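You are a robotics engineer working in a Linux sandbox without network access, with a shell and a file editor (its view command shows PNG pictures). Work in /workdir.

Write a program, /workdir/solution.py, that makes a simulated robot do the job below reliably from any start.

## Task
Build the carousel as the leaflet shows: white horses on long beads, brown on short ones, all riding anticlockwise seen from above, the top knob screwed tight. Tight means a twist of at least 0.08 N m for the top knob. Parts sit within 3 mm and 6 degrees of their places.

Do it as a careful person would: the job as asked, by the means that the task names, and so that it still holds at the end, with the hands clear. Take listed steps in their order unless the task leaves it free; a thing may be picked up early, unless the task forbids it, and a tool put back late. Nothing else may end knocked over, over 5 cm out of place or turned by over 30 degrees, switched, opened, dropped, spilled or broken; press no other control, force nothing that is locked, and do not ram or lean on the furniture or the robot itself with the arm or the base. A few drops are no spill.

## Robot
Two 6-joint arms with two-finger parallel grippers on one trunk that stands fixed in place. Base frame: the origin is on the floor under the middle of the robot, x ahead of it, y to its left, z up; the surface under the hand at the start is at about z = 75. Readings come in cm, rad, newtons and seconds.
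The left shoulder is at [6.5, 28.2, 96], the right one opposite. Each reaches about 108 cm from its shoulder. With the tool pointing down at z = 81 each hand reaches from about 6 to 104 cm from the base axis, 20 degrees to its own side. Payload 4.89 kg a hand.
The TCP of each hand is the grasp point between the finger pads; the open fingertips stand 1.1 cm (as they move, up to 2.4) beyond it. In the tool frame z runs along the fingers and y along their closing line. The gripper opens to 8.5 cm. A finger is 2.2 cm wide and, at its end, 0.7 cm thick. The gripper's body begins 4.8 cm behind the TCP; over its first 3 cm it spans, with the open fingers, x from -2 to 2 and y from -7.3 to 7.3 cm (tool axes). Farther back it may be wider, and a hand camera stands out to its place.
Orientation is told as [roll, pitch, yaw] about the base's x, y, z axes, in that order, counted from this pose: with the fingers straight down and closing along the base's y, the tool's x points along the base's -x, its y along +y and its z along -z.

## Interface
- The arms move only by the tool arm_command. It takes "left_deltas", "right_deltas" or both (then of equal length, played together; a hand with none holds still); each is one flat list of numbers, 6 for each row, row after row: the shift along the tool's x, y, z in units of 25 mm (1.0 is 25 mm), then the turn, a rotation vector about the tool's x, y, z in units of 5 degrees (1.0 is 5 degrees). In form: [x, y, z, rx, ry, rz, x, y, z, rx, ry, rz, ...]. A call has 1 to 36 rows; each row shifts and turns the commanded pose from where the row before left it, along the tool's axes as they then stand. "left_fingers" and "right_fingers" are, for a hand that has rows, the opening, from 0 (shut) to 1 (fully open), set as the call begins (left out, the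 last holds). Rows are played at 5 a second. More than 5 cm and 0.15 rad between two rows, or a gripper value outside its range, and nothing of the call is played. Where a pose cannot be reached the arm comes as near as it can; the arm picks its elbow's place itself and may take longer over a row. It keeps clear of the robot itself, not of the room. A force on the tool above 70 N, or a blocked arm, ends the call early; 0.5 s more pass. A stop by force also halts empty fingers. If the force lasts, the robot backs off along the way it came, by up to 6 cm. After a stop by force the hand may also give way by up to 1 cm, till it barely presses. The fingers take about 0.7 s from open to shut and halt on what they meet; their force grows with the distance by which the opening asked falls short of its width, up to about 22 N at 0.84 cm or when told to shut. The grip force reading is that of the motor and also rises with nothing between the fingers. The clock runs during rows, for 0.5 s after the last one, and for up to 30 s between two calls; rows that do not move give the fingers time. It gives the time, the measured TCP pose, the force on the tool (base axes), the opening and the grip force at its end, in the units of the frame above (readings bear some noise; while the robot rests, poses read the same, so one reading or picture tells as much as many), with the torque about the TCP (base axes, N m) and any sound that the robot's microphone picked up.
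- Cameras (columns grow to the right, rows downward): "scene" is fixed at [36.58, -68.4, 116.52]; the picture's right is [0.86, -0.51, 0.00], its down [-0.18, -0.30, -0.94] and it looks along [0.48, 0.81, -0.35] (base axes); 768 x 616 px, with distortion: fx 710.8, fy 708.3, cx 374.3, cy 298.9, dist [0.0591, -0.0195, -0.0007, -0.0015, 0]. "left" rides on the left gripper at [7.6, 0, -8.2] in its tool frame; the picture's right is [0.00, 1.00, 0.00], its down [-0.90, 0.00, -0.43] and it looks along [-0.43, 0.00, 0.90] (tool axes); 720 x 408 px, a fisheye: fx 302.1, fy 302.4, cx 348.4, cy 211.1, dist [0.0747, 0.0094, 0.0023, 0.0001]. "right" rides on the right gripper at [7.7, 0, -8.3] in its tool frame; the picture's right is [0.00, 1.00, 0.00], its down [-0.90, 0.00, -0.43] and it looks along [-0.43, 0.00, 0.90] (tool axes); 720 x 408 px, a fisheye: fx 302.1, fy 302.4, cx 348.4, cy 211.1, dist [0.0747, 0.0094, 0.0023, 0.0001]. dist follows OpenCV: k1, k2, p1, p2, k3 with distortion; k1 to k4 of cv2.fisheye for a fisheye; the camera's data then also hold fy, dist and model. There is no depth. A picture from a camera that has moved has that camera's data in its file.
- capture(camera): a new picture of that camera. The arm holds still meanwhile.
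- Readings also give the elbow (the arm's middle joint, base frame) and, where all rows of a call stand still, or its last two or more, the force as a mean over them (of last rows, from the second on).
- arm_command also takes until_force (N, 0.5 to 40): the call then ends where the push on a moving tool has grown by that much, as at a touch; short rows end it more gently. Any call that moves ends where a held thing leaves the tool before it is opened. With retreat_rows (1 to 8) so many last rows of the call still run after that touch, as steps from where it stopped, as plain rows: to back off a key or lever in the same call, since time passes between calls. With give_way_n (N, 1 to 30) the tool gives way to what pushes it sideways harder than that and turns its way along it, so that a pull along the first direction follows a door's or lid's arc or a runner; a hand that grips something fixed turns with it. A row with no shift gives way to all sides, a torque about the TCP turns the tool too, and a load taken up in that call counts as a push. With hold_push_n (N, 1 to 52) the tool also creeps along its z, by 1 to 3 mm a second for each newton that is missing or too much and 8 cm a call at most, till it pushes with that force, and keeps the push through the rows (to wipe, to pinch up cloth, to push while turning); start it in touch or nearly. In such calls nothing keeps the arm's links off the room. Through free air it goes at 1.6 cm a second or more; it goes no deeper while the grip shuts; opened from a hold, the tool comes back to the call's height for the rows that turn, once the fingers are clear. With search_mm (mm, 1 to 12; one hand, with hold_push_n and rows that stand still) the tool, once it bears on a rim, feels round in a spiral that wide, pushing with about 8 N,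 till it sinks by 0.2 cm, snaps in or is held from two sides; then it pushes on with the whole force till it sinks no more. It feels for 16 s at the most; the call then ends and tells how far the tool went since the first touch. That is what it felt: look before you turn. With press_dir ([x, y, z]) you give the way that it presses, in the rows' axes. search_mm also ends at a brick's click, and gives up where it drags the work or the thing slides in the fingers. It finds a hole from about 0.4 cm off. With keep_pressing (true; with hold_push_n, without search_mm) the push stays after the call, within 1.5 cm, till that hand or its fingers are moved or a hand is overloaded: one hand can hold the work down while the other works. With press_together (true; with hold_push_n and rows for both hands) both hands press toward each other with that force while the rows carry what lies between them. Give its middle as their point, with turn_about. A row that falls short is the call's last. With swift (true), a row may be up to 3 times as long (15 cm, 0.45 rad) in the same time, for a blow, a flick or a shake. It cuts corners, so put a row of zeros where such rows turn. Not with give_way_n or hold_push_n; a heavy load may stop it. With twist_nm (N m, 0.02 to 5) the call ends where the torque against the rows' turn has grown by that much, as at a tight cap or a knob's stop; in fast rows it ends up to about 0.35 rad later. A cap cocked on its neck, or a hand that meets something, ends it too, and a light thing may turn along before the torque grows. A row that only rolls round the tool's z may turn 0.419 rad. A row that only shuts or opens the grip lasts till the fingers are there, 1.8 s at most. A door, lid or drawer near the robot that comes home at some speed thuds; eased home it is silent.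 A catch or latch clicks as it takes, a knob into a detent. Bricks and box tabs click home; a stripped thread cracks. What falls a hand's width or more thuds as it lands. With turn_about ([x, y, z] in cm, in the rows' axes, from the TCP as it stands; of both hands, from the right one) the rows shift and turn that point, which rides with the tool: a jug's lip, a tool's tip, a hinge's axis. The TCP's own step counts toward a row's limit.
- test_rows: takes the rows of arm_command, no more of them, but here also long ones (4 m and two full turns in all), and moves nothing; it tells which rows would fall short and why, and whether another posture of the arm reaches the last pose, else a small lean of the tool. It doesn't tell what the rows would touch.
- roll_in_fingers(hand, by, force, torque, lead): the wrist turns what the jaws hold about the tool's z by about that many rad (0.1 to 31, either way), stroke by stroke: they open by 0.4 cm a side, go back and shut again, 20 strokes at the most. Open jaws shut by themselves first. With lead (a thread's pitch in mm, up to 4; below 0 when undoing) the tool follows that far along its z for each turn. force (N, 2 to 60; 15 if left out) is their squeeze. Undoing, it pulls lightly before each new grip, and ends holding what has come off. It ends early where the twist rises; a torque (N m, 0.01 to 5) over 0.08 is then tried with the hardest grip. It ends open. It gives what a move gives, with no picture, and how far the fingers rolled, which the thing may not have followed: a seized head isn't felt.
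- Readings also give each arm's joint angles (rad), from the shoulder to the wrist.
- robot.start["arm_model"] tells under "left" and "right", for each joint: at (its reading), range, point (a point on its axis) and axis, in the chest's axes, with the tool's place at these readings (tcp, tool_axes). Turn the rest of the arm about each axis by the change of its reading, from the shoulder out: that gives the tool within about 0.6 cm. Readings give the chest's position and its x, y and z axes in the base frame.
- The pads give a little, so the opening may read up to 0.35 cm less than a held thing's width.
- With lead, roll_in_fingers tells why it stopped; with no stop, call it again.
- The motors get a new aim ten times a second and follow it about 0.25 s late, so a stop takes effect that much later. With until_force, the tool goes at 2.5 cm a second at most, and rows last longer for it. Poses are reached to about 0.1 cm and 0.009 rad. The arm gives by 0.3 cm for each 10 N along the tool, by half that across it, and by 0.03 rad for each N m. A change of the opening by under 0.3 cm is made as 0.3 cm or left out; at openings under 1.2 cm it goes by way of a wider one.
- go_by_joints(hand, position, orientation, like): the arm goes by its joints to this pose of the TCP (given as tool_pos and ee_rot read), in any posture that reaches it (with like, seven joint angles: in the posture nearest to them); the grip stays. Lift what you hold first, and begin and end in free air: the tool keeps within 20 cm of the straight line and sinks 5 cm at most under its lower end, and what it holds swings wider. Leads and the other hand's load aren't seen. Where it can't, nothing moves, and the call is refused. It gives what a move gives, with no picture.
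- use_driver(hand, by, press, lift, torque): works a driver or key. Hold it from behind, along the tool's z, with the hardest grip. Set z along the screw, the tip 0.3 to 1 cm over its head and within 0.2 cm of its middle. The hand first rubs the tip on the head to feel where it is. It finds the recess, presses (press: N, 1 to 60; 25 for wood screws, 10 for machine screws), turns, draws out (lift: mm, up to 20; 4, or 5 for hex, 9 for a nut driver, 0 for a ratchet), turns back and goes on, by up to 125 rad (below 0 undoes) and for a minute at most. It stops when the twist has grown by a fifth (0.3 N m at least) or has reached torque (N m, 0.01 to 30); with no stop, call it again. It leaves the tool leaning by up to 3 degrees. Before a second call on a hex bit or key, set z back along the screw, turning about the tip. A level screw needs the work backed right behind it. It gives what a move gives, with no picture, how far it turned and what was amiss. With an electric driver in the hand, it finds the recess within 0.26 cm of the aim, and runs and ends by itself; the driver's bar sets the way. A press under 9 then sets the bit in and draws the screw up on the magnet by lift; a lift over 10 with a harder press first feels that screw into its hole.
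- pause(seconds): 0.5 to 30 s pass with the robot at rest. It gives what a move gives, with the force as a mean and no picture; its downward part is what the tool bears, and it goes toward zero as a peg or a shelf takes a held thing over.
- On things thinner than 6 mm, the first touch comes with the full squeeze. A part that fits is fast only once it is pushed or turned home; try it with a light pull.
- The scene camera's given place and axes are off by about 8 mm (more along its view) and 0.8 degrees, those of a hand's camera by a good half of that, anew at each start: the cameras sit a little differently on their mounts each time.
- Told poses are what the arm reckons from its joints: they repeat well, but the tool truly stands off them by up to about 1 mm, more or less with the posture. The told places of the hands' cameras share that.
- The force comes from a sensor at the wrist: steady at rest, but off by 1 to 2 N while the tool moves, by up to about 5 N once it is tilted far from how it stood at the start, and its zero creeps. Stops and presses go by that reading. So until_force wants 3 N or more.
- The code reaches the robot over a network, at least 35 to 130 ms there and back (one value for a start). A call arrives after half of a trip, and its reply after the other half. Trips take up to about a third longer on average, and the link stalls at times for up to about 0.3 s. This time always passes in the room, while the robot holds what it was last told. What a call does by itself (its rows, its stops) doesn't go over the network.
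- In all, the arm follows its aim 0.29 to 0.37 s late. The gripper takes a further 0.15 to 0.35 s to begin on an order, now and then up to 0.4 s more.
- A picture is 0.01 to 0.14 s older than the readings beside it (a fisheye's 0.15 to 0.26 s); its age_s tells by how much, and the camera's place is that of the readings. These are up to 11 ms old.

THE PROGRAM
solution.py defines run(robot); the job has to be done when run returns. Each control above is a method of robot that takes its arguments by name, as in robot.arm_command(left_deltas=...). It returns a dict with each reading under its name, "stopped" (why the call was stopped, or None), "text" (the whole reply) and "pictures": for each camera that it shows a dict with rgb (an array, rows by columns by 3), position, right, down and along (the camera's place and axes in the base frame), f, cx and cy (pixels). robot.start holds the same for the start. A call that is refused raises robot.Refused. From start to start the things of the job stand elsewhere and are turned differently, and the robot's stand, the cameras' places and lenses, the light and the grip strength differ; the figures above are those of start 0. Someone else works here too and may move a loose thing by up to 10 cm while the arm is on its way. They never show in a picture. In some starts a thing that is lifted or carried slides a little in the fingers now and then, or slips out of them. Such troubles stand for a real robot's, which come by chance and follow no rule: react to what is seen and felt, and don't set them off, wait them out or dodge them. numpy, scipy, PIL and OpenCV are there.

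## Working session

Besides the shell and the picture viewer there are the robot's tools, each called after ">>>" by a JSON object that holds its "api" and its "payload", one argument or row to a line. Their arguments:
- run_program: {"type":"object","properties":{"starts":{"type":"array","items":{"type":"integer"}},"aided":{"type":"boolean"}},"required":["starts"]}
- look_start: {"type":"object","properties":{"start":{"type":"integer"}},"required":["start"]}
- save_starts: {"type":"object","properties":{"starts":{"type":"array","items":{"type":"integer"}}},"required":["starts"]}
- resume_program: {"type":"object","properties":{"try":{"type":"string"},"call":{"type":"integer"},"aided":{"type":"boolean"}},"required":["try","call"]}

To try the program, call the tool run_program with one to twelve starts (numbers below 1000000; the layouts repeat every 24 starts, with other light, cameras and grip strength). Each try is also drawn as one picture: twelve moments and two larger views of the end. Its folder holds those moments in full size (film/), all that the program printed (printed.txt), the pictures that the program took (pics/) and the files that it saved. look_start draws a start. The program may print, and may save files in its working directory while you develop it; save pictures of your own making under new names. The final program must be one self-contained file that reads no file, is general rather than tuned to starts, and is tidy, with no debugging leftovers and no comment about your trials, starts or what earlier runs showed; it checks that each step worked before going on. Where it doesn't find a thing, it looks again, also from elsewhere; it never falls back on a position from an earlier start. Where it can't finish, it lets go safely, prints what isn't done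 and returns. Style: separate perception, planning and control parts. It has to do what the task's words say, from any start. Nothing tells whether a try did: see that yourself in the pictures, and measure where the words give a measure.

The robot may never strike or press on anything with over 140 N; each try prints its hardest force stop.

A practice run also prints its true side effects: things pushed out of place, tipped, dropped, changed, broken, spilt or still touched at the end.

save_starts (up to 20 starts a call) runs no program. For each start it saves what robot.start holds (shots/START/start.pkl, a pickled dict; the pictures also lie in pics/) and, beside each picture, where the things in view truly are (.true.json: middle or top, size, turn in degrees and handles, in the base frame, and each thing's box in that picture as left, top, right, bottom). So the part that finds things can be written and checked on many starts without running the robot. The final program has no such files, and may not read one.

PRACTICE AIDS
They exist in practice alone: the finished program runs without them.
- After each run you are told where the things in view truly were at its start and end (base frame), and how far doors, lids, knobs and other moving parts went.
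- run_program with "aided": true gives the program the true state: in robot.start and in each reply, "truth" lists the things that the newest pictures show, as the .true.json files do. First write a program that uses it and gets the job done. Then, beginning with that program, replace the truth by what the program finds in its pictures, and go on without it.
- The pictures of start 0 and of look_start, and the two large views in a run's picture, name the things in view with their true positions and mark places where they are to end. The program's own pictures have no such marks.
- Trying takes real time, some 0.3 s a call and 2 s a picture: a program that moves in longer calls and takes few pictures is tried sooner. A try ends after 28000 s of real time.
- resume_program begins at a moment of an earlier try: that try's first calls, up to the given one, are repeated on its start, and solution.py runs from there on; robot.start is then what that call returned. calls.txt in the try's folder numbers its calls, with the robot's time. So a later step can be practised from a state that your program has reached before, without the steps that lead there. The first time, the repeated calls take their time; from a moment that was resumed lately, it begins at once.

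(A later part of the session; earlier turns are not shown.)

```bash
cd /workdir; ls; wc -l src/*; cat src/20_kit.py
```

```text
build.py
dev
pics
runs
shots
solution.py
src
src_old1
src_old2
start0
tr.py
v
    12 src/00_head.py
   203 src/10_geometry.py
   279 src/20_kit.py
   149 src/30_camera.py
   150 src/35_fit.py
   141 src/40_find.py
   123 src/45_close.py
   248 src/50_planning.py
   272 src/55_steps.py
   106 src/60_control.py
   179 src/65_builder.py
   283 src/70_job.py
  2145 total
# =============================================================================
# THE KIT: shapes of the parts and of the board that they come on
# =============================================================================

TABLE_TOP, BOARD_TOP = 75.0, 75.9
BOARD_LOW, BOARD_HIGH = np.array([-24.0, -40.0]), np.array([10.0, 40.0])
SPINDLE_TOP, SOCKET_FLOOR, SOCKET_TOP = 18.2, 0.8, 2.2
SOCKETS = frame(rotation=about(UP, np.radians([0, 90, 180, 270]))) @ frame((5.2, 0, 0))


class Solid:
    """An anticlockwise profile, swept round z as (r, z) or, given a thickness, drawn out along y as (x, z)."""
    CELL = 0.02

    def __init__(self, colour, profile, thickness=None, at=(0, 0, 0)):
        self.colour, self.thickness, self.at = colour, thickness, np.array(at, float)
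        self.profile = np.array(profile, float)
        self.corner, self.far_corner = self.profile.min(0) - self.CELL, self.profile.max(0) + self.CELL
        mask = np.zeros(((self.far_corner - self.corner) / self.CELL).astype(int)[::-1] + 2, np.uint8)
        cv2.fillPoly(mask, [np.round((self.profile - self.corner) / self.CELL).astype(np.int32)], 1)
        self.field = (ndimage.distance_transform_edt(1 - mask) - ndimage.distance_transform_edt(mask)).T * self.CELL
        (x0, z0), (x1, z1) = self.profile.min(0), self.profile.max(0)
        self.low = self.at + ((x0, -thickness / 2, z0) if thickness else (-x1, -x1, z0))
        self.high = self.at + ((x1, thickness / 2, z1) if thickness else (x1, x1, z1))

    def distance(self, points):
        x, y, z = np.moveaxis(points - self.at, -1, 0)
        flat = np.stack([x if self.thickness else np.hypot(x, y), z], -1)
        inner = np.clip(flat, self.corner, self.far_corner)
        cell = ((inner - self.corner) / self.CELL + 0.5).astype(int)
        depth = self.field[cell[..., 0], cell[..., 1]]
        beside = np.abs(y) - self.thickness / 2 if self.thickness else np.full(x.shape, -np.inf)
        outside = ((flat - inner) ** 2).sum(-1) + np.maximum(depth, 0) ** 2 + np.maximum(beside, 0) ** 2
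        return np.sqrt(outside) + np.minimum(np.maximum(depth, beside), 0)

    def edges(self, eye, spacing):
        """Points where an outline may lie as seen from eye, with tangents and outward normals: (n, 3, 3)."""
        found = []
        lifted = np.insert(self.profile, 1, 0.0, axis=1)
        runs = np.roll(lifted, -1, 0) - lifted
        normals = unit(np.cross((0, 1, 0), runs))
        sideways = np.array([0.0, 1.0, 0.0])
        for start, run, normal, before in zip(lifted, runs, normals, np.roll(normals, 1, 0)):
            count = int(np.ceil(np.linalg.norm(run) / spacing))
            line = start + run * (np.arange(count)[:, None] + 0.5) / count
            convex = before @ run < 0
            if self.thickness:
                found += [(p + side * self.thickness / 2, run, normal + side) for side in (sideways, -sideways) for p in line]
                ys = np.linspace(-0.35, 0.35, 1 + int(self.thickness / spacing)) * self.thickness
                found += [(start + y * sideways, sideways, normal + before) for y in ys if convex]
                continue
            if convex and start[0] > 0:
                turns = about(UP, np.linspace(0, 2 * np.pi, int(np.clip(6.3 * start[0] / spacing, 14, 90)), endpoint=False))
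                found += list(np.array([start, sideways, normal + before]) @ turns.transpose(0, 2, 1))
            view = eye - self.at
            grazing = (normal @ start - normal[2] * view[2]) / (normal[0] * np.hypot(*view[:2]) + 1e-9)
            if normal[0] > 0.1 and abs(run[2]) > 0.25 and abs(grazing) < 1:
                for turn in about(UP, bearing(view) + np.arccos(grazing) * np.array([1, -1])):
                    found += [np.array([p, run, normal]) @ turn.T for p in line]
        found = np.array(found)
        found[:, 0] += self.at
        return found


def tube(colour, bore, radius, bottom, top, chamfer=0.0, at=(0, 0, 0)):
    rim = [(radius, bottom), (radius, top)]
    if chamfer:
        rim = [(radius - chamfer, bottom), (radius, bottom + chamfer), (radius, top - chamfer), (radius - chamfer, top)]
    return Solid(colour, [(bore, bottom), *rim, (bore, top)], at=at)


def horse(colour):
    rear = [(-2.22, 0), (-1.5, 0), (-1.15, 1.5), (-0.44, 1.5), (-0.44, 3.3), (-1.8, 3.45), (-2.22, 3.4)]
    front = [(0.44, 1.5), (1.15, 1.5), (1.4, 0), (2.1, 0), (2.2, 3.0), (2.4, 4.0), (3.2, 3.9), (3.2, 4.4),
             (2.3, 5.2), (2.0, 5.6), (1.67, 5.2), (1.35, 3.93), (0.8, 3.3), (0.44, 3.3)]
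    flank = [(-0.6, 1.5), (0.6, 1.5), (0.6, 3.3), (-0.6, 3.3)]
    tail = [(-2.9, 1.25), (-2.43, 2.3), (-2.1, 3.4), (-2.62, 3.25), (-2.92, 2.1)]
    return ([Solid(colour, rear, 1.5), Solid(colour, front, 1.5)]
            + [Solid(colour, plate, 0.3, (0, y, 0)) for plate in (flank, tail) for y in (-0.6, 0.6)])


@dataclass
class Pinch:
    """A way to hold a part: the point between the pads and the part's width there."""
    centre: tuple
    width: float
    closing: tuple = None       # None: any line across a round part
    floor: float = 0.0          # the pads stay above this height on the part
    depth: float = 1.0          # from the fingertips to the centre
    cost: float = 0.0


@dataclass(eq=False)
class Kind:
    """A shape with z along its hole and the origin at its foot."""
    name: str
    solids: list
    pinches: list = field(default_factory=list)
    count: int = 1
    period: float = 0.0         # the turn about z that leaves it looking the same; 0 if any does
    reversible: bool = False    # the same either way up

    def __post_init__(self):
        self.low, self.high = np.min([s.low for s in self.solids], 0), np.max([s.high for s in self.solids], 0)
        self.middle, self.height = (self.low + self.high) / 2, self.high[2]
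        self.radius = np.linalg.norm(self.high - self.middle)
        self.colour, self.round = self.solids[0].colour, not self.solids[0].thickness

    def distance(self, points):
        return np.min([solid.distance(points) for solid in self.solids], 0)

    def skin(self):
        """Points strewn over the surface."""
        points = RANDOM.uniform(self.low - 0.05, self.high + 0.05, (60000, 3))
        return points[np.abs(self.distance(points)) < 0.04][:900]

    def resting(self, step):
        """Poses, a step of yaw apart, in which the part can rest on level ground with its middle over the origin."""
        stances = [(frame(-self.middle * (1, 1, 0)), self.period or step)]
        for roll in [] if self.high[0] > 4 else [np.pi / 2] if self.round else [np.pi / 2, -np.pi / 2]:
            lying = frame(self.high[1] * UP, about((1, 0, 0), roll)) @ frame(-self.middle)
            stances.append((lying, np.pi if self.reversible else 2 * np.pi))
        return np.concatenate([frame(rotation=about(UP, np.arange(0, span - 1e-6, step))) @ pose for pose, span in stances])

    def turn_between(self, a, b):
        """How far two poses differ in rotation, leaving out turns that change nothing."""
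        tilt = angle_between(axis(a, 2), axis(b, 2))
        spin = bearing(b[:3, :3].T @ swing_between(axis(a, 2), axis(b, 2)) @ axis(a, 0))
        return max(min(tilt, np.pi - tilt) if self.reversible else tilt, abs(wrap(spin, self.period)) if self.period else 0)


HORSE_PINCHES = [Pinch((-0.35, 0, 1.1), 5.1, closing=(1, 0, 0), depth=0.1), Pinch((0, 0, 2.4), 1.5, closing=(0, 1, 0))]
BASE = Kind("base", [tube("blue", 0, 6.0, 0, 1.85), tube("wood", 0, 0.5, 2.0, 17.1), tube("steel", 0, 0.3, 17.0, SPINDLE_TOP, 0.1)])
DECK = Kind("deck", [tube("yellow", 0.56, 7.5, 0, SOCKET_FLOOR), tube("yellow", 0.56, 1.6, 0.5, 3.4)]
            + [tube("wood", 0.44, 0.9, SOCKET_FLOOR, SOCKET_TOP, at=at) for at in origin(SOCKETS)],
            [Pinch((0, 0, 2.4), 3.2, floor=0.9)], period=np.pi / 2)
COLUMN = Kind("column", [tube("teal", 0.58, 1.35, 0, 8.4)], [Pinch((0, 0, 4.2), 2.7), Pinch((0, 0, 6.8), 2.7)],
              reversible=True)
POLE = Kind("pole", [tube("gold", 0, 0.4, 0, 10.6, 0.08)], count=4, reversible=True,
            pinches=[Pinch((0, 0, 5.0), 0.8), Pinch((0, 0, 7.0), 0.8, cost=0.3), Pinch((0, 0, 9.2), 0.8, cost=0.8)])
LONG_BEAD = Kind("long bead", [tube("red", 0.48, 0.885, 0, 3.0, 0.11)], [Pinch((0, 0, 1.8), 1.8)], count=2, reversible=True)
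SHORT_BEAD = Kind("short bead", [tube("purple", 0.48, 0.885, 0, 1.4, 0.11)], [Pinch((0, 0, 0.9), 1.8)], count=2, reversible=True)
WHITE_HORSE = Kind("white horse", horse("white"), HORSE_PINCHES, count=2, period=2 * np.pi)
BROWN_HORSE = Kind("brown horse", horse("brown"), HORSE_PINCHES, count=2, period=2 * np.pi)
CANOPY = Kind("canopy", [Solid("striped", [(1.4, 0), (7.7, 0), (7.7, 1.33), (1.4, 2.85)]),
                         tube("wood", 0.56, 1.4, 1.2, 4.35)], [Pinch((0, 0, 3.7), 2.8, floor=2.8)])
KNOB = Kind("knob", [Solid("gold", [(0, 0), (0.9, 0), (0.9, 1.0), (1.4, 1.5), (1.4, 2.5), (0.15, 3.8), (0, 3.8)])],
            [Pinch((0, 0, 2.0), 2.8)])
LOOSE_KINDS = [DECK, CANOPY, COLUMN, POLE, WHITE_HORSE, BROWN_HORSE, KNOB, LONG_BEAD, SHORT_BEAD]

OUTLINE = Kind("finished carousel", [tube("yellow", 0, 7.5, 2.2, 14.2), tube("wood", 0, 1.4, 0, SPINDLE_TOP)])
HOLDER = Kind("pole holder", [tube("wood", 0.44, 1.0, 0, 1.8)])
STOP = Kind("stop", [tube("wood", 0, 0.6, 0, 1.3)])
PEG = Kind("peg", [tube("wood", 0, 0.4, 0, 0.9)])
RAILS = Kind("rails", [Solid("wood", [(x, 0), (x + 0.6, 0), (x + 0.6, 0.6), (x, 0.6)], 4.5) for x in (-1.4, 0.8)])
SHEET = Kind("sheet", [Solid("white", [(0, -0.55), (0.26, -0.7), (14.9, 25.15), (14.64, 25.3)], 42)])
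LEAFLET = Kind("leaflet on its stand", [Solid("white", [(-0.1, -1), (16, -1), (16, 25.5), (14.6, 25.5), (-0.1, -0.5)], 43)])
FIXTURES = ([(HOLDER, -11, y) for y in (10, 15, 20, 25)] + [(PEG, -11, y) for y in (31, -10, -15, -20, -25)]
            + [(STOP, x, y) for x in (-4.8, 4.8) for y in (-4.8, 4.8)]
            + [(RAILS, x, y) for x in (-3.1, 5.0) for y in (-13, 13)] + [(LEAFLET, 15, 0)])


@dataclass
class Mating:
    """How a part goes on. Heights are above the base's foot."""
    seat: float             # of the part's foot when it is home
    entry: float            # where it meets the spindle, a socket or a pole
    mouth: float = 0.0      # the lower end of its hole, above its own foot
    lead: float = 0.7       # how far it goes in before it is surely guided
    tilts: tuple = (25, 62)  # of the tool, in degrees: the camera sees down the hole and the hand clears the shaft


MATINGS = {
    DECK: Mating(2.2, SPINDLE_TOP, lead=1.8, tilts=(48, 62)),
    COLUMN: Mating(5.6, SPINDLE_TOP, lead=1.8, tilts=(28, 62)),
    POLE: Mating(3.0, 4.4, tilts=(14, 62)),
    LONG_BEAD: Mating(4.4, 13.6, tilts=(36, 62)),
    SHORT_BEAD: Mating(4.4, 13.6, tilts=(36, 62)),
    WHITE_HORSE: Mating(5.9, 13.6, mouth=1.5, tilts=(36, 62)),
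    BROWN_HORSE: Mating(4.3, 13.6, mouth=1.5, tilts=(36, 62)),
    CANOPY: Mating(12.8, SPINDLE_TOP, mouth=1.2, lead=1.8),
    KNOB: Mating(17.9, SPINDLE_TOP, lead=0.45),
}
STACKS = [(POLE, LONG_BEAD, WHITE_HORSE), (POLE, SHORT_BEAD, BROWN_HORSE)] * 2
HORSE_LAG = 0.033       # the share of the deck's turn that a horse, loose on its pole, doesn't follow


@dataclass(eq=False)
class Thing:
    kind: Kind
    pose: np.ndarray
    loose: bool = True

    @property
    def middle(self):
        return apply(self.pose, [self.kind.middle])[0]

    @property
    def upright(self):
        return self.pose[2, 2] > 0.9

    def distance(self, points):
        return self.kind.distance(apply(inverse(self.pose), points))


class World:
    """What is known of the table: the board's place, every thing's pose and how far the carousel is built."""

    def __init__(self, base):
        self.board, self.base = base, Thing(BASE, base, loose=False)
        self.things = [self.base] + [Thing(kind, base @ frame((x, y, 0)), loose=False) for kind, x, y in FIXTURES]
        self.carousel, self.stacks = [self.base], [[] for _ in SOCKETS]
        self.turn_to_come = 0.0

    @property
    def centre(self):
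        return origin(self.base.pose)

    @property
    def deck(self):
        return self.of(DECK, loose=False)[0]

    def of(self, kind, loose=True):
        return [t for t in self.things if t.kind is kind and t.loose == loose]

    def socket(self, index):
        """A socket's place at the height of the base's foot, with x pointing outward."""
        return shifted(self.deck.pose @ SOCKETS[index], UP * (BOARD_TOP - self.deck.pose[2, 3]))

    def seat(self, kind, socket=None):
        """The pose of a part that is home; at a socket it will face anticlockwise once the deck has made its turn."""
        foot = self.base.pose if socket is None else self.socket(socket)
        return foot @ frame(MATINGS[kind].seat * UP, about(UP, np.pi / 2 + HORSE_LAG * self.turn_to_come))

    def mount(self, thing, socket):
        thing.loose = False
        self.carousel.append(thing)
        if socket is not None:
            self.stacks[socket].append(thing)

    def unmount(self, thing, socket):
        thing.loose = True
        self.carousel.remove(thing)
        if socket is not None:
            self.stacks[socket].remove(thing)

    def move_carousel(self, shift=(0, 0, 0), turn=0.0):
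        motion = shifted(turned(np.eye(4), self.centre, about(UP, turn)), np.multiply(shift, (1, 1, 0)))
        for thing in self.carousel:
            thing.pose = motion @ thing.pose @ frame(rotation=about(UP, 0.0 if thing.kind.round else -HORSE_LAG * turn))
        self.turn_to_come -= turn

    @contextlib.contextmanager
    def turned_by(self, turn):
        """For a while, the world as it would be after a turn of the deck."""
        self.move_carousel(turn=turn)
        yield
        self.move_carousel(turn=-turn)

    def off_board(self, points):
        """Signed level distance of points from the board's outline."""
        local = apply(inverse(self.board), points)[..., :2]
        return np.maximum(BOARD_LOW - local, local - BOARD_HIGH).max(-1)

    def ground(self, points):
        """The height of what a loose part would rest on at these points."""
        radius, top = (7.5, MATINGS[DECK].seat + SOCKET_FLOOR) if self.of(DECK, loose=False) else (6.0, 1.85)
        on_carousel = np.linalg.norm((points - self.centre)[..., :2], axis=-1) < radius
        return np.where(self.off_board(points) < 0, BOARD_TOP + top * on_carousel, TABLE_TOP)

    def settled(self, thing):
        """The pose next to a thing's own in which it rests level on the ground."""
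        poses = thing.kind.resting(np.pi / 2)
        rest, rotation = poses[np.argmax(poses[:, 2, :3] @ thing.pose[2, :3])], thing.pose[:3, :3]
        top = rest[2, :3] if thing.upright or not thing.kind.round else unit(thing.pose[2, :3] * (1, 1, 0))
        middle = thing.middle * (1, 1, 0) + UP * (self.ground(thing.middle[None])[0] + apply(rest, [thing.kind.middle])[0, 2])
        rotation = swing_between(rotation @ top, UP) @ rotation
        return frame(middle - rotation @ thing.kind.middle, rotation)
```

```bash
cd /workdir; cat src/70_job.py
```

```text
# =============================================================================
# CONTROL: the leaflet's steps
# =============================================================================

ENTRY_GAP, HEADING_TOLERANCE = 0.25, np.radians(2.5)
KNOB_GRIP, KNOB_OPENING, KNOB_TRAVEL, TIGHT = 2.9, 4.3, 0.65, 0.105


class Builder(Workshop):
    """Puts the carousel together."""

    def turn_deck(self, angle):
        while abs(angle) > 0.06:
            drag = plan_drag(self.world, angle)
            if drag is None:
                raise Trouble("no pole can be reached to turn the deck")
            log("DRAG", drag.socket, drag.grasp.side, angles(drag.grasp.tool), np.degrees([drag.angle, angle]), drag.follow, f"cost {drag.grasp.cost:.1f}")  # DEV
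            hand, before = self.reach_for(drag.grasp), self.world.socket(drag.socket)
            if measure_deck(self.world, hand.look()) is None:
                raise Mislaid("the deck isn't as it was left")
            now = self.world.socket(drag.socket)
            self.grip(hand, shifted(drag.grasp.tool, origin(now) - origin(before)), drag.grasp)
            turn = drag.angle - bearing(axis(inverse(before) @ now, 0))
            steps = np.linspace(0, turn, 2 + int(abs(turn) / 0.07))[1:]
            blocked = hand.follow(drag_poses(self.world, drag.socket, hand.aim, steps, drag.follow), until_force=8)
            pole = apply(hand.pose, [UP * (fingertip(hand.width) - drag.grasp.pinch.depth)])[0]
            hand.release(drag.grasp.opening)
            self.world.move_carousel(turn=wrap(bearing(pole - self.world.centre) - bearing(axis(now, 0))))
            hand.shift(way_out(self.world, hand.side, hand.aim, drag.grasp.opening)[1], 1.2)
            if blocked:
                raise Mislaid("the deck doesn't turn freely")
            angle -= drag.angle

    def line_up(self, hand, socket):
        """See the held part and its entry in one picture; gives the drop and the entry."""
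        kind = hand.load.thing.kind
        for attempt in range(4):
            drop = self.choose_drop(hand, *seats_for(self.world, kind, socket))
            places = standoffs(shifted(drop.tool, drop.rise * UP), kind)
            places = places[clearances(self.world, hand.side, places, *self.shape_of(hand)).min(1) > 0.15]
            if not len(places):
                break
            log("LINE UP", kind.name, socket, angles(drop.tool), f"cost {drop.cost:.1f} open {drop.opening:.1f}", drop.way, len(places))  # DEV
            self.travel(hand, places[attempt // 2 % len(places)])
            view = hand.look()
            steady = self.check_load(hand, view)
            entry = measure_entry(self.world, view, kind, socket)
            if entry is None and attempt >= 2:
                entry = origin(self.world.seat(kind, socket)) + (MATINGS[kind].entry - MATINGS[kind].seat) * UP
            if steady and entry is not None:
                return drop, entry
        raise Mislaid(f"the {kind.name} can't be lined up")

    def thread(self, hand, tool, entry, attempt):
        """Feel for the entry from this pose over it; tells whether the part went in."""
        mating = MATINGS[hand.load.thing.kind]
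        mouth = apply(hand.load.in_hand, [mating.mouth * UP])[0]
        for offset in dither(tool, attempt):
            hand.move(shifted(tool, offset), 0.6)
            hand.trim(shifted(tool, offset), mouth)
            hand.shift(-(ENTRY_GAP + mating.lead) * UP, 0.12, until_force=4)
            depth = entry[2] - apply(hand.pose, [mouth])[0, 2]
            log("   peck", offset, f"depth {depth:.2f}", apply(hand.pose, [mouth])[0] - entry)  # DEV
            if depth > mating.lead - 0.3:
                return True
            hand.shift(UP * (tool[2, 3] - hand.aim[2, 3]))
        return False

    def slide_home(self, hand, home):
        """Lower a threaded part to its seat, easing it sideways where it binds; tells whether it got there."""
        for _ in range(4):
            free = hand.read("force")
            if not hand.move(shifted(home, 0.3 * UP), 0.5, until_force=5):
                hand.trim(shifted(home, 0.3 * UP), within=0.06)
                hand.lower(home)
            log("   home", origin(hand.pose) - origin(home))  # DEV
            if hand.pose[2, 3] < home[2, 3] + 0.3:
                return True
            ease = 0.07 * unit((hand.read("force") - free) * (1, 1, 0))
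            home = shifted(home, ease)
            hand.shift(0.3 * UP + ease)
        return False

    def put_on(self, hand, socket):
        """Bring the held part to its seat, let go of it and see that it is there."""
        load, kind = hand.load, hand.load.thing.kind
        mating = MATINGS[kind]
        for attempt in range(4):
            drop, entry = self.line_up(hand, socket)
            seat = self.world.seat(kind, socket)
            home = holding_upright(drop.tool, load.in_hand, kind, seat)
            hover = shifted(home, entry + HOVER * UP - origin(seat))
            self.travel(hand, hover)
            if self.thread(hand, shifted(hover, (ENTRY_GAP - HOVER - mating.mouth) * UP), entry, attempt) and self.slide_home(hand, home):
                break
            hand.move(hover, 1.0)
        else:
            raise Trouble(f"the {kind.name} doesn't go on")
        self.let_go(hand, drop)
        load.thing.pose = home @ load.in_hand
        self.world.mount(load.thing, socket)
        if not self.is_seated(hand, load, drop, socket):
            self.world.unmount(load.thing, socket)
            self.survey()
            if kind not in self.missing():
                raise Trouble(f"the {kind.name} didn't stay on")
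            self.world.things.append(load.thing)
            self.world.mount(load.thing, socket)

    def is_seated(self, hand, load, drop, socket):
        """Look at a part just put on, from farther off if need be, and turn a horse that heads askew."""
        thing, backed = load.thing, False
        for _ in range(4):
            view = hand.look()
            if socket is not None or thing.kind is DECK:
                measure_deck(self.world, view, doubt=0.08)
            result = measure_seated(self.world, view, thing)
            if result.support < TRUSTED - 0.08 or result.pose[2, 3] > thing.pose[2, 3] + 0.35:
                if backed:
                    return False
                backed = True
                self.travel(hand, shifted(hand.aim, 3 * unit(UP - axis(hand.aim, 2))))
                continue
            askew = 0.0 if thing.kind.round else bearing(axis(inverse(thing.pose) @ result.pose, 0))
            if abs(askew) < HEADING_TOLERANCE:
                break
            log("   STRAIGHTEN", np.degrees(askew))  # DEV
            tool = turned(thing.pose, origin(thing.pose), about(UP, askew)) @ inverse(load.in_hand)
            self.grip(hand, tool, Grasp(hand.side, load.pinch, tool, drop.opening, 0.0, drop.way))
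            hand.follow(circling(hand.aim, origin(thing.pose), -askew))
            self.let_go(hand, drop)
        return True

    def make_room(self, kind):
        """Move a part of this kind, or one that stands by it, to where it is easy to take."""
        things = self.world.of(kind)
        plans = [plan_staging(self.world, thing, self.shunned) for thing in things if kind not in (POLE, DECK, CANOPY)]
        plan = min(filter(None, plans), key=lambda entry: entry.cost, default=None)
        plan = plan or next(filter(None, (plan_staging(self.world, thing, self.shunned) for thing in neighbours(self.world, things))), None)
        if plan is None:
            self.shunned.clear()
            raise Mislaid(f"no {kind.name} can be taken")
        self.set_aside(self.fetch(plan))

    def persist(self, step, tries):
        """Repeat a step till it tells that it is done, tidying up after each trouble."""
        last = None
        for _ in range(tries):
            try:
                if step():
                    return
            except Trouble as trouble:
                log("TROUBLE", type(trouble).__name__, trouble)  # DEV
                last = trouble
                if not self.empty_hands() or isinstance(trouble, Mislaid):
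                    self.survey()
        raise Trouble(str(last or "a step makes no headway"))

    def clear_the_way(self):
        def step():
            plan = plan_clearing(self.world, self.shunned)
            if plan:
                self.set_aside(self.fetch(plan))
            return plan is None
        with contextlib.suppress(Trouble):
            self.persist(step, 10)

    def install(self, kind, socket=None):
        def step():
            if not self.world.of(kind):
                raise Mislaid(f"no {kind.name} is to be seen")
            plan = plan_mating(self.world, kind, socket, self.shunned)
            if plan is None:
                self.make_room(kind)
            elif plan.turn:
                self.turn_deck(plan.turn)
            else:
                self.put_on(self.fetch(plan), socket)
            return len(self.world.of(kind, loose=False)) > count
        count = len(self.world.of(kind, loose=False))
        self.persist(lambda: len(self.world.of(kind, loose=False)) > count or step(), 12)

    def fill_sockets(self, level):
        """Give each socket its pole, its bead or its horse, while the deck is turned on anticlockwise."""
        order, self.world.turn_to_come = plan_round(self.world)
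        for socket in order:
            self.install(STACKS[socket][level], socket)

    def finish_turn(self):
        """Bring the deck near the angle that the horses' headings were set for."""
        with contextlib.suppress(Trouble):
            self.persist(lambda: abs(self.world.turn_to_come) < 0.85 or self.turn_deck(self.world.turn_to_come), 3)

    def twist(self, hand, angle, press, step=0.1, **options):
        """Turn the gripped knob, pressing it lightly down."""
        down = (hand.aim[:3, :3].T @ -UP).tolist()
        return hand.follow(circling(hand.aim, self.world.centre, angle, step), hold_push_n=press, press_dir=down, **options)

    def grip_knob(self, hand, tool):
        """Swing the open fingers round the knob to a pose and shut them; gives the reading of a light press."""
        hand.release(KNOB_OPENING)
        swing = wrap(bearing(axis(tool, 2)) - bearing(axis(hand.aim, 2)))
        hand.follow(turned(tool, self.world.centre, about(UP, np.linspace(-swing, 0, 2 + int(abs(swing) / 0.13)))))
        hand.trim(tool, within=0.1)
        press = float(np.clip(hand.read("force")[2] + 2.0, 1.0, 6.0))
        if not hand.pinch(KNOB.pinches[0].width):
            raise Trouble("the knob isn't on the spindle")
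        return press

    def holding_twist(self, hand, tool):
        """How hard the knob resists a slow turn: the torque under load less that with open fingers."""
        press, loaded, free = self.grip_knob(hand, tool), [], []
        for angle in (-0.1, -0.04, -0.04, -0.04):
            self.twist(hand, angle, press, 0.03)
            loaded.append(hand.read("torque")[2])
            hand.rest()
            loaded.append(hand.read("torque")[2])
        hand.release(KNOB_OPENING)
        for _ in range(6):
            hand.rest()
            free.append(hand.read("torque")[2])
        log("   TWIST", np.array(loaded), np.array(free), np.mean(loaded[2:]) - np.mean(free))  # DEV
        return np.mean(loaded[2:]) - np.mean(free)

    def screw_knob(self):
        """Turn the knob clockwise, stroke by stroke, till it is tight."""
        top = self.world.seat(KNOB)[2, 3] + KNOB_GRIP
        side, first, last = plan_strokes(self.world, top)
        hand = self.reach_for(Grasp(side, KNOB.pinches[0], knob_tool(self.world, first, top), KNOB_OPENING, 0.0, 4 * UP))
        measure_spindle(self.world, hand.look())
        hand.move(knob_tool(self.world, first, top), 0.5, until_force=6)
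        height, usual, twists = top, [[], [], []], [0.0]
        for _ in range(int(12 * 2 * np.pi / (first - last))):
            press, before = self.grip_knob(hand, knob_tool(self.world, first, height)), hand.pose[2, 3]
            for readings in usual:
                stopped = self.twist(hand, (last - first) / len(usual), press, twist_nm=0.2)
                torque = hand.read("torque")[2]
                resists = stopped or len(readings) > 0 and torque > np.median(readings) + 0.08
                if resists:
                    break
                readings.append(torque)
            height = np.clip(height + hand.pose[2, 3] - before, top - KNOB_TRAVEL, top)
            log("   stroke", f"height {height:.2f} press {press:.1f}", [float(r[-1]) for r in usual if r], resists)  # DEV
            if resists:
                twists.append(self.holding_twist(hand, knob_tool(self.world, (first + last) / 2, height)))
                if twists[-1] > TIGHT + 0.02 or min(twists[-2:]) > TIGHT - 0.02:
                    hand.shift(4 * UP)
                    return
        raise Trouble("the knob doesn't come tight")

    def steps(self):
        """The leaflet's steps in their order, each with its name."""
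        return [("finding the parts", self.survey),
                ("the deck", lambda: (self.clear_the_way(), self.install(DECK))),
                ("the column", lambda: (self.clear_the_way(), self.install(COLUMN))),
                ("the poles", lambda: self.fill_sockets(0)),
                ("the beads", lambda: self.fill_sockets(1)),
                ("the horses", lambda: (self.fill_sockets(2), self.finish_turn())),
                ("the canopy", lambda: self.install(CANOPY)),
                ("the top knob", lambda: self.install(KNOB)),
                ("screwing the knob tight", self.screw_knob)]

    def stand_clear(self):
        self.empty_hands()
        for hand in self.hands.values() if self.world else ():
            if hand.width < KNOB_OPENING - 1:
                hand.release(hand.width + 1.2)
            self.park(hand)


def run(robot):
    builder = Builder(robot)
    steps = builder.steps()
    attach(builder, robot)  # DEV
    try:
        while steps:
            steps[0][1]()
            steps.pop(0)
            note_world(builder)  # DEV
        print("The carousel is built and its knob is tight.")
    except (Trouble, robot.Refused) as trouble:
        print(f"Stopped: {trouble}. Not done: {', '.join(name for name, _ in steps)}.")
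    builder.stand_clear()
```

```bash
cd /workdir; cat src/55_steps.py
```

```text
# =============================================================================
# PLANNING: which part to take, how, and where to bring it
# =============================================================================

HOVER, AWKWARD = 0.6, 2.5
WORK_BEARINGS = np.radians([135, 155, 180, 205, 225])
ASIDE, PARKED = ((58, 34, 108), 170, 0), ((53, 39, 108), -28, 28)
SURVEY = [((68, 22, 106), 170, 0), ((76, 24, 101), 80, 0), ((74, 28, 101), -22, 25), ((88, 24, 100), -25, 40), ((82, 7, 101), -38, 40)]


@dataclass
class Plan:
    thing: Thing
    pose: np.ndarray        # of the part, with the end up that is to be on top
    grasp: Grasp
    turn: float = 0.0       # of the deck, to be made first

    @property
    def cost(self):
        return self.grasp.cost + (1.5 + 0.8 * abs(self.turn) if self.turn else 0.0)


def tilt_in(part_frame_tools):
    return np.degrees(np.arctan2(part_frame_tools[..., 2, 0], -part_frame_tools[..., 2, 2]))


def fit_for_mating(kind):
    """A filter for the grasps from which a part can be put on directly."""
    low, high = MATINGS[kind].tilts

    def wanted(tools, pinch):
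        from_outside = kind.round or (pinch.closing[0] == 1) & (tools[:, 1, 2] > 0)
        return (tilt_in(tools) > low) & (tilt_in(tools) < high) & from_outside & (overhang(tools, pinch.width) < 0)
    return wanted


def fit_for_standing(tools, pinch):
    return (tilt_in(tools) > -47) & (tilt_in(tools) < 62)


def ways_to_take(world, thing, wanted=None, shunned=()):
    """Pairs of a part's pose and a grasp; a lying part that is the same either way up has two poses."""
    flips = [0.0, np.pi] if thing.kind.reversible and not thing.upright else [0.0]
    ways = []
    for pose in turned(thing.pose, thing.middle, about(UP, flips)):
        posed = Thing(thing.kind, pose)
        grasps = find_grasps(world, posed, wanted) if wanted else [g for side in SIDES for g in search_grasps(world, posed, side)]
        ways += [(pose, grasp) for grasp in grasps if not any(np.abs(grasp.tool - tool).max() < 0.3 for tool in shunned)]
    return ways


def seats_for(world, kind, socket):
    """All poses that a part may have when it is home, and how far above them it has to come in."""
    spins = frame(rotation=about(UP, AZIMUTHS if kind.round else np.zeros(1)))
    return world.seat(kind, socket) @ spins, MATINGS[kind].entry - MATINGS[kind].seat + HOVER


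def spare_places(world, thing):
    """Poses on free parts of the board where a part can be stood, the height to come in at, and their prices."""
    spots = apply(world.board, np.stack(np.meshgrid(np.arange(-20.0, 8), np.arange(-36.0, 37), [0.0]), -1).reshape(-1, 3))
    room = np.min([other.distance(spots + lift * UP) for other in world.things if other is not thing for lift in (0.4, 2.5)], 0)
    costs = (0.5 * np.maximum(0, 7.5 - room) + 0.03 * np.abs(spots[:, 1] - thing.middle[1])
             + 0.04 * np.maximum(0, np.abs(spots[:, 1]) - 18) + 0.03 * np.abs(spots[:, 0] - 72))
    costs[(room < thing.kind.high[0] + 0.8) | (np.linalg.norm(spots - world.centre, axis=1) < 9.5 + thing.kind.high[0])] = np.inf
    stances, seats, prices = frame(rotation=about(UP, AZIMUTHS[::2])), [], []
    if not thing.upright:
        foot = thing.middle * (1, 1, 0) + UP * world.ground(thing.middle[None])[0]
        stances = np.concatenate([stances, stances @ shifted(world.settled(thing), -foot)])
    for _ in range(8):
        index = costs.argmin()
        seats += list(shifted(stances, spots[index]))
        prices += [costs[index]] * len(stances)
        costs[np.linalg.norm(spots - spots[index], axis=1) < 6] = np.inf
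    seats, prices = np.array(seats), np.array(prices)
    later = np.where(seats[:, 2, 2] > 0.9, 0.0 if thing.kind.round else cost_to_retake(world, thing, seats), np.inf)
    return seats, 2.0, prices + np.minimum(7.0, later)


def cost_to_retake(world, thing, poses):
    """For a horse set down in these poses, the cost of the grasp that takes it on to its pole."""
    pinch, standing = thing.kind.pinches[0], Thing(thing.kind, frame(UP * BOARD_TOP))
    holds = inverse(standing.pose) @ pinch_poses(world, standing, pinch)
    hold = holds[fit_for_mating(thing.kind)(holds, pinch) & (np.round(tilt_in(holds)) == 50)][0]
    sweep = (poses[:, None, :3, :3] @ np.outer(np.linspace(0, 4.5, 3), unit(UP - axis(hold, 2)))[..., None])[..., 0]
    return np.min([crowding(world, side, poses @ hold, gripper_balls(pinch.width + 2), [thing], sweep) for side in SIDES], 0)


def joint_travel(side, a, b):
    return np.abs(joints_for(side, a)[0] - joints_for(side, b)[0]).max(-1)


def best_drop(side, tool, drops):
    """Of some drops the cheapest for an arm that comes from this pose, and its cost."""
    costs = [drop.cost + 0.15 * joint_travel(side, tool, drop.tool) for drop in drops]
    return drops[np.argmin(costs)], min(costs)


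def best_plan(world, plans, destination):
    """The plan that makes taking a part and setting it on one of destination()'s seats cheapest, and its cost."""
    best, best_cost, least_drop, drops = None, np.inf, np.inf, {}
    for bound, plan in sorted(((plan.cost, plan) for plan in plans), key=lambda entry: entry[0]):
        if bound + min(least_drop, 2.0) > best_cost - 0.2:
            break
        grasp, in_hand = plan.grasp, inverse(plan.grasp.tool) @ plan.pose
        hold = np.round(in_hand[:3, 2:] if plan.thing.kind.round else in_hand[:3], 1)
        key = (plan.turn, grasp.side, id(grasp.pinch), *np.round(2 * hold[:, -1]), *hold[:, :-1].ravel())
        if key not in drops:
            with world.turned_by(plan.turn):
                drops[key] = find_drops(world, grasp.side, plan.thing, in_hand, grasp.pinch.width, *destination())
        if drops[key]:
            drop_cost = best_drop(grasp.side, grasp.tool, drops[key])[1]
            least_drop = min(least_drop, drop_cost)
            if bound + drop_cost < best_cost and price_grasp(world, plan.thing, grasp) < np.inf and plan.cost + drop_cost < best_cost:
                best, best_cost = plan, plan.cost + drop_cost
    return best, best_cost


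def turn_to_front(world, socket, heading=np.pi):
    return wrap(heading - bearing(axis(world.socket(socket), 0)))


def plan_round(world):
    """The sockets in the order in which an anticlockwise turn brings them to the front, and about that turn's angle."""
    turns = [turn_to_front(world, socket, np.pi + 0.12) for socket in range(len(SOCKETS))]
    first = np.argmin(np.abs(turns))
    return [(first - step) % len(SOCKETS) for step in range(len(SOCKETS))], turns[first] + np.radians(232)


def plan_mating(world, kind, socket, shunned=()):
    """A plan that takes a part of this kind straight to its seat, after a turn of the deck if need be; or None."""
    turns = [0.0]
    if socket is not None and any(world.stacks):
        turns = [0.0] * int(abs(turn_to_front(world, socket)) < 1.2) + list(turn_to_front(world, socket, WORK_BEARINGS))
    plans = [Plan(thing, pose, grasp, turn) for thing in world.of(kind)
             for pose, grasp in ways_to_take(world, thing, fit_for_mating(kind), shunned) for turn in turns]
    return best_plan(world, plans, lambda: seats_for(world, kind, socket))[0]


def plan_staging(world, thing, shunned=()):
    """A plan that sets a part down on a free place, from where it is easy to take; or None."""
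    places, options = spare_places(world, thing), []
    for wanted in (fit_for_standing, None):
        plans = [Plan(thing, pose, grasp) for pose, grasp in ways_to_take(world, thing, wanted, shunned)]
        options.append(best_plan(world, plans, lambda: places))
        if options[-1][0] and options[-1][0].cost < AWKWARD:
            break
    return min(options, key=lambda option: option[1])[0]


def ease_of_taking(world, thing):
    """The cost of a part's cheapest plain grasp."""
    cost = np.inf
    for grasp in sorted((grasp for _, grasp in ways_to_take(world, thing, fit_for_standing)), key=lambda grasp: grasp.cost):
        if grasp.cost < cost - 0.2:
            cost = min(cost, price_grasp(world, thing, grasp))
    return cost


def plan_clearing(world, shunned=()):
    """A plan that moves a part which is where the deck will turn, or which the carousel will cut off; or None."""
    outline = Thing(OUTLINE, world.base.pose, loose=False)
    for thing in [t for t in world.things if t.loose and t.kind not in (POLE, DECK, CANOPY)]:
        under = outline.distance(apply(thing.pose, thing.kind.skin)).min() < 0.3
        if under or thing.middle[0] > world.centre[0] and np.linalg.norm(thing.middle - world.centre) < 24:
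            world.things.append(outline)
            later = np.inf if under else ease_of_taking(world, thing)
            world.things.remove(outline)
            plan = plan_staging(world, thing, shunned) if later > AWKWARD else None
            if plan and plan.cost < later - 0.5:
                return plan
    return None


def neighbours(world, things):
    """The small loose parts that stand round these things, nearest first."""
    gaps = {other: min(thing.distance(other.middle[None])[0] for thing in things) for other in world.things
            if other.loose and other not in things and other.kind not in (POLE, DECK, CANOPY)}
    return sorted((other for other in gaps if gaps[other] < 14), key=gaps.get)


@dataclass
class Drag:
    """A turn of the deck by the top of one of its poles."""
    socket: int
    grasp: Grasp
    angle: float
    follow: float           # the share of the turn that the hand, and with it the pole, makes too


def drag_poses(world, socket, tool, angles, follow):
    twisted = turned(tool, origin(world.socket(socket)), about(UP, (follow - 1) * angles))
    return turned(twisted, world.centre, about(UP, angles))


def plan_drag(world, angle):
    """A drag that gives the deck as much of a turn as one grasp can, or None."""
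    pinch = POLE.pinches[-1]
    opening = pinch.width + 1.5
    for share in (1.0, 0.5, 0.34, 0.2):
        steps, options = angle * share * np.linspace(0, 1, 7), []
        for (socket, stack), side, follow in itertools.product(enumerate(world.stacks), SIDES, (1.0, 0.5, 0.0)):
            if not stack or len(stack) == 3 and follow < 1:
                continue
            tools = pinch_poses(world, stack[0], pinch)
            tools = tools[np.isin(np.round(tilt_in(inverse(stack[0].pose) @ tools)), (30, 45))]
            arcs = drag_poses(world, socket, tools[:, None], steps, follow)
            joints, slack = joints_for(side, shifted(arcs[:, :, None], np.array([0 * UP, 4 * UP])))
            arcs = arcs[(slack.min((1, 2)) > 0.04) & (np.abs(np.diff(joints, axis=1)).max((1, 2, 3)) < 1.0)]
            costs = np.zeros(len(arcs))
            for index, step in enumerate(steps):
                with world.turned_by(step):
                    costs = np.maximum(costs, crowding(world, side, arcs[:, index], gripper_balls(opening)))
            options += [(Drag(socket, Grasp(side, pinch, arc[0], opening, cost + 0.3 * len(stack)), steps[-1], follow), arc[-1])
                        for arc, cost in zip(arcs, costs) if cost < AWKWARD + 1 / share]
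        for drag, end in sorted(options, key=lambda option: option[0].grasp.cost):
            cost, drag.grasp.way = way_out(world, drag.grasp.side, drag.grasp.tool, opening)
            with world.turned_by(drag.angle):
                if cost + way_out(world, drag.grasp.side, end, opening)[0] < np.inf:
                    return drag
    return None


def standoffs(hover, kind):
    """Tool poses back from the hover, from where the camera sees past the held part to its entry."""
    back = -unit(axis(hover, 0) * (1, 1, 0))
    reach = 1.15 * kind.high[1] + 3.6
    return shifted(hover, [back * (reach - less) + rise * UP for less in (0.0, 1.3) for rise in (0.4, 2.0, 4.5, 8.0)])


def holding_upright(tool, in_hand, kind, seat):
    """The tool's pose next to this one that has the held part on the seat."""
    part = tool @ in_hand
    rotation = swing_between(axis(part, 2), axis(seat, 2)) @ part[:3, :3] if kind.round else seat[:3, :3]
    return frame(origin(seat), rotation) @ inverse(in_hand)


def dither(tool, attempt):
    """Level offsets to try round an entry, first along the camera's line of sight."""
    ahead = about(UP, attempt * np.pi / 4) @ unit(axis(tool, 0) * (1, 1, 0))
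    across = np.cross(UP, ahead)
    return (0.14 + 0.05 * attempt) * np.array([0 * ahead, ahead, -ahead, across, -across])


def station(side, position, azimuth, tilt):
    """A pose given for the left hand, with angles in degrees, as it is for either hand."""
    return frame(np.multiply(position, (1, SIDES[side], 1)), tool_rotation(SIDES[side] * np.radians(azimuth), np.radians(tilt)))


def survey_stations(side, vary):
    """Poses from which one hand's camera sees its half of the table; vary moves them about."""
    stations = []
    for position, azimuth, tilt in SURVEY:
        moved = station(side, position + RANDOM.uniform((-5, -4, 0), (0, 4, 3)), azimuth + RANDOM.uniform(-8, 8), tilt)
        stations.append(moved if vary and joints_for(side, moved)[1] > 0.03 else station(side, position, azimuth, tilt))
    return stations


def knob_tool(world, azimuth, height):
    return frame(world.centre * (1, 1, 0) + height * UP, tool_rotation(azimuth + np.pi, np.radians(-30)))


def plan_strokes(world, height):
    """The arm with the widest easy swing round the knob, and the azimuths where a stroke begins and ends."""
    azimuths, options = np.radians(np.arange(80, -81, -5)), []
    for side in SIDES:
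        tools = np.array([knob_tool(world, azimuth, height) for azimuth in azimuths])
        easy = joints_for(side, shifted(tools[:, None], np.array([0 * UP, 4 * UP])))[1].min(1) > 0.1
        runs, count = ndimage.label(easy)
        for run in range(1, count + 1):
            span = azimuths[runs == run]
            options.append((len(span), side, span[0], span[-1]))
    return max(options)[1:]
```

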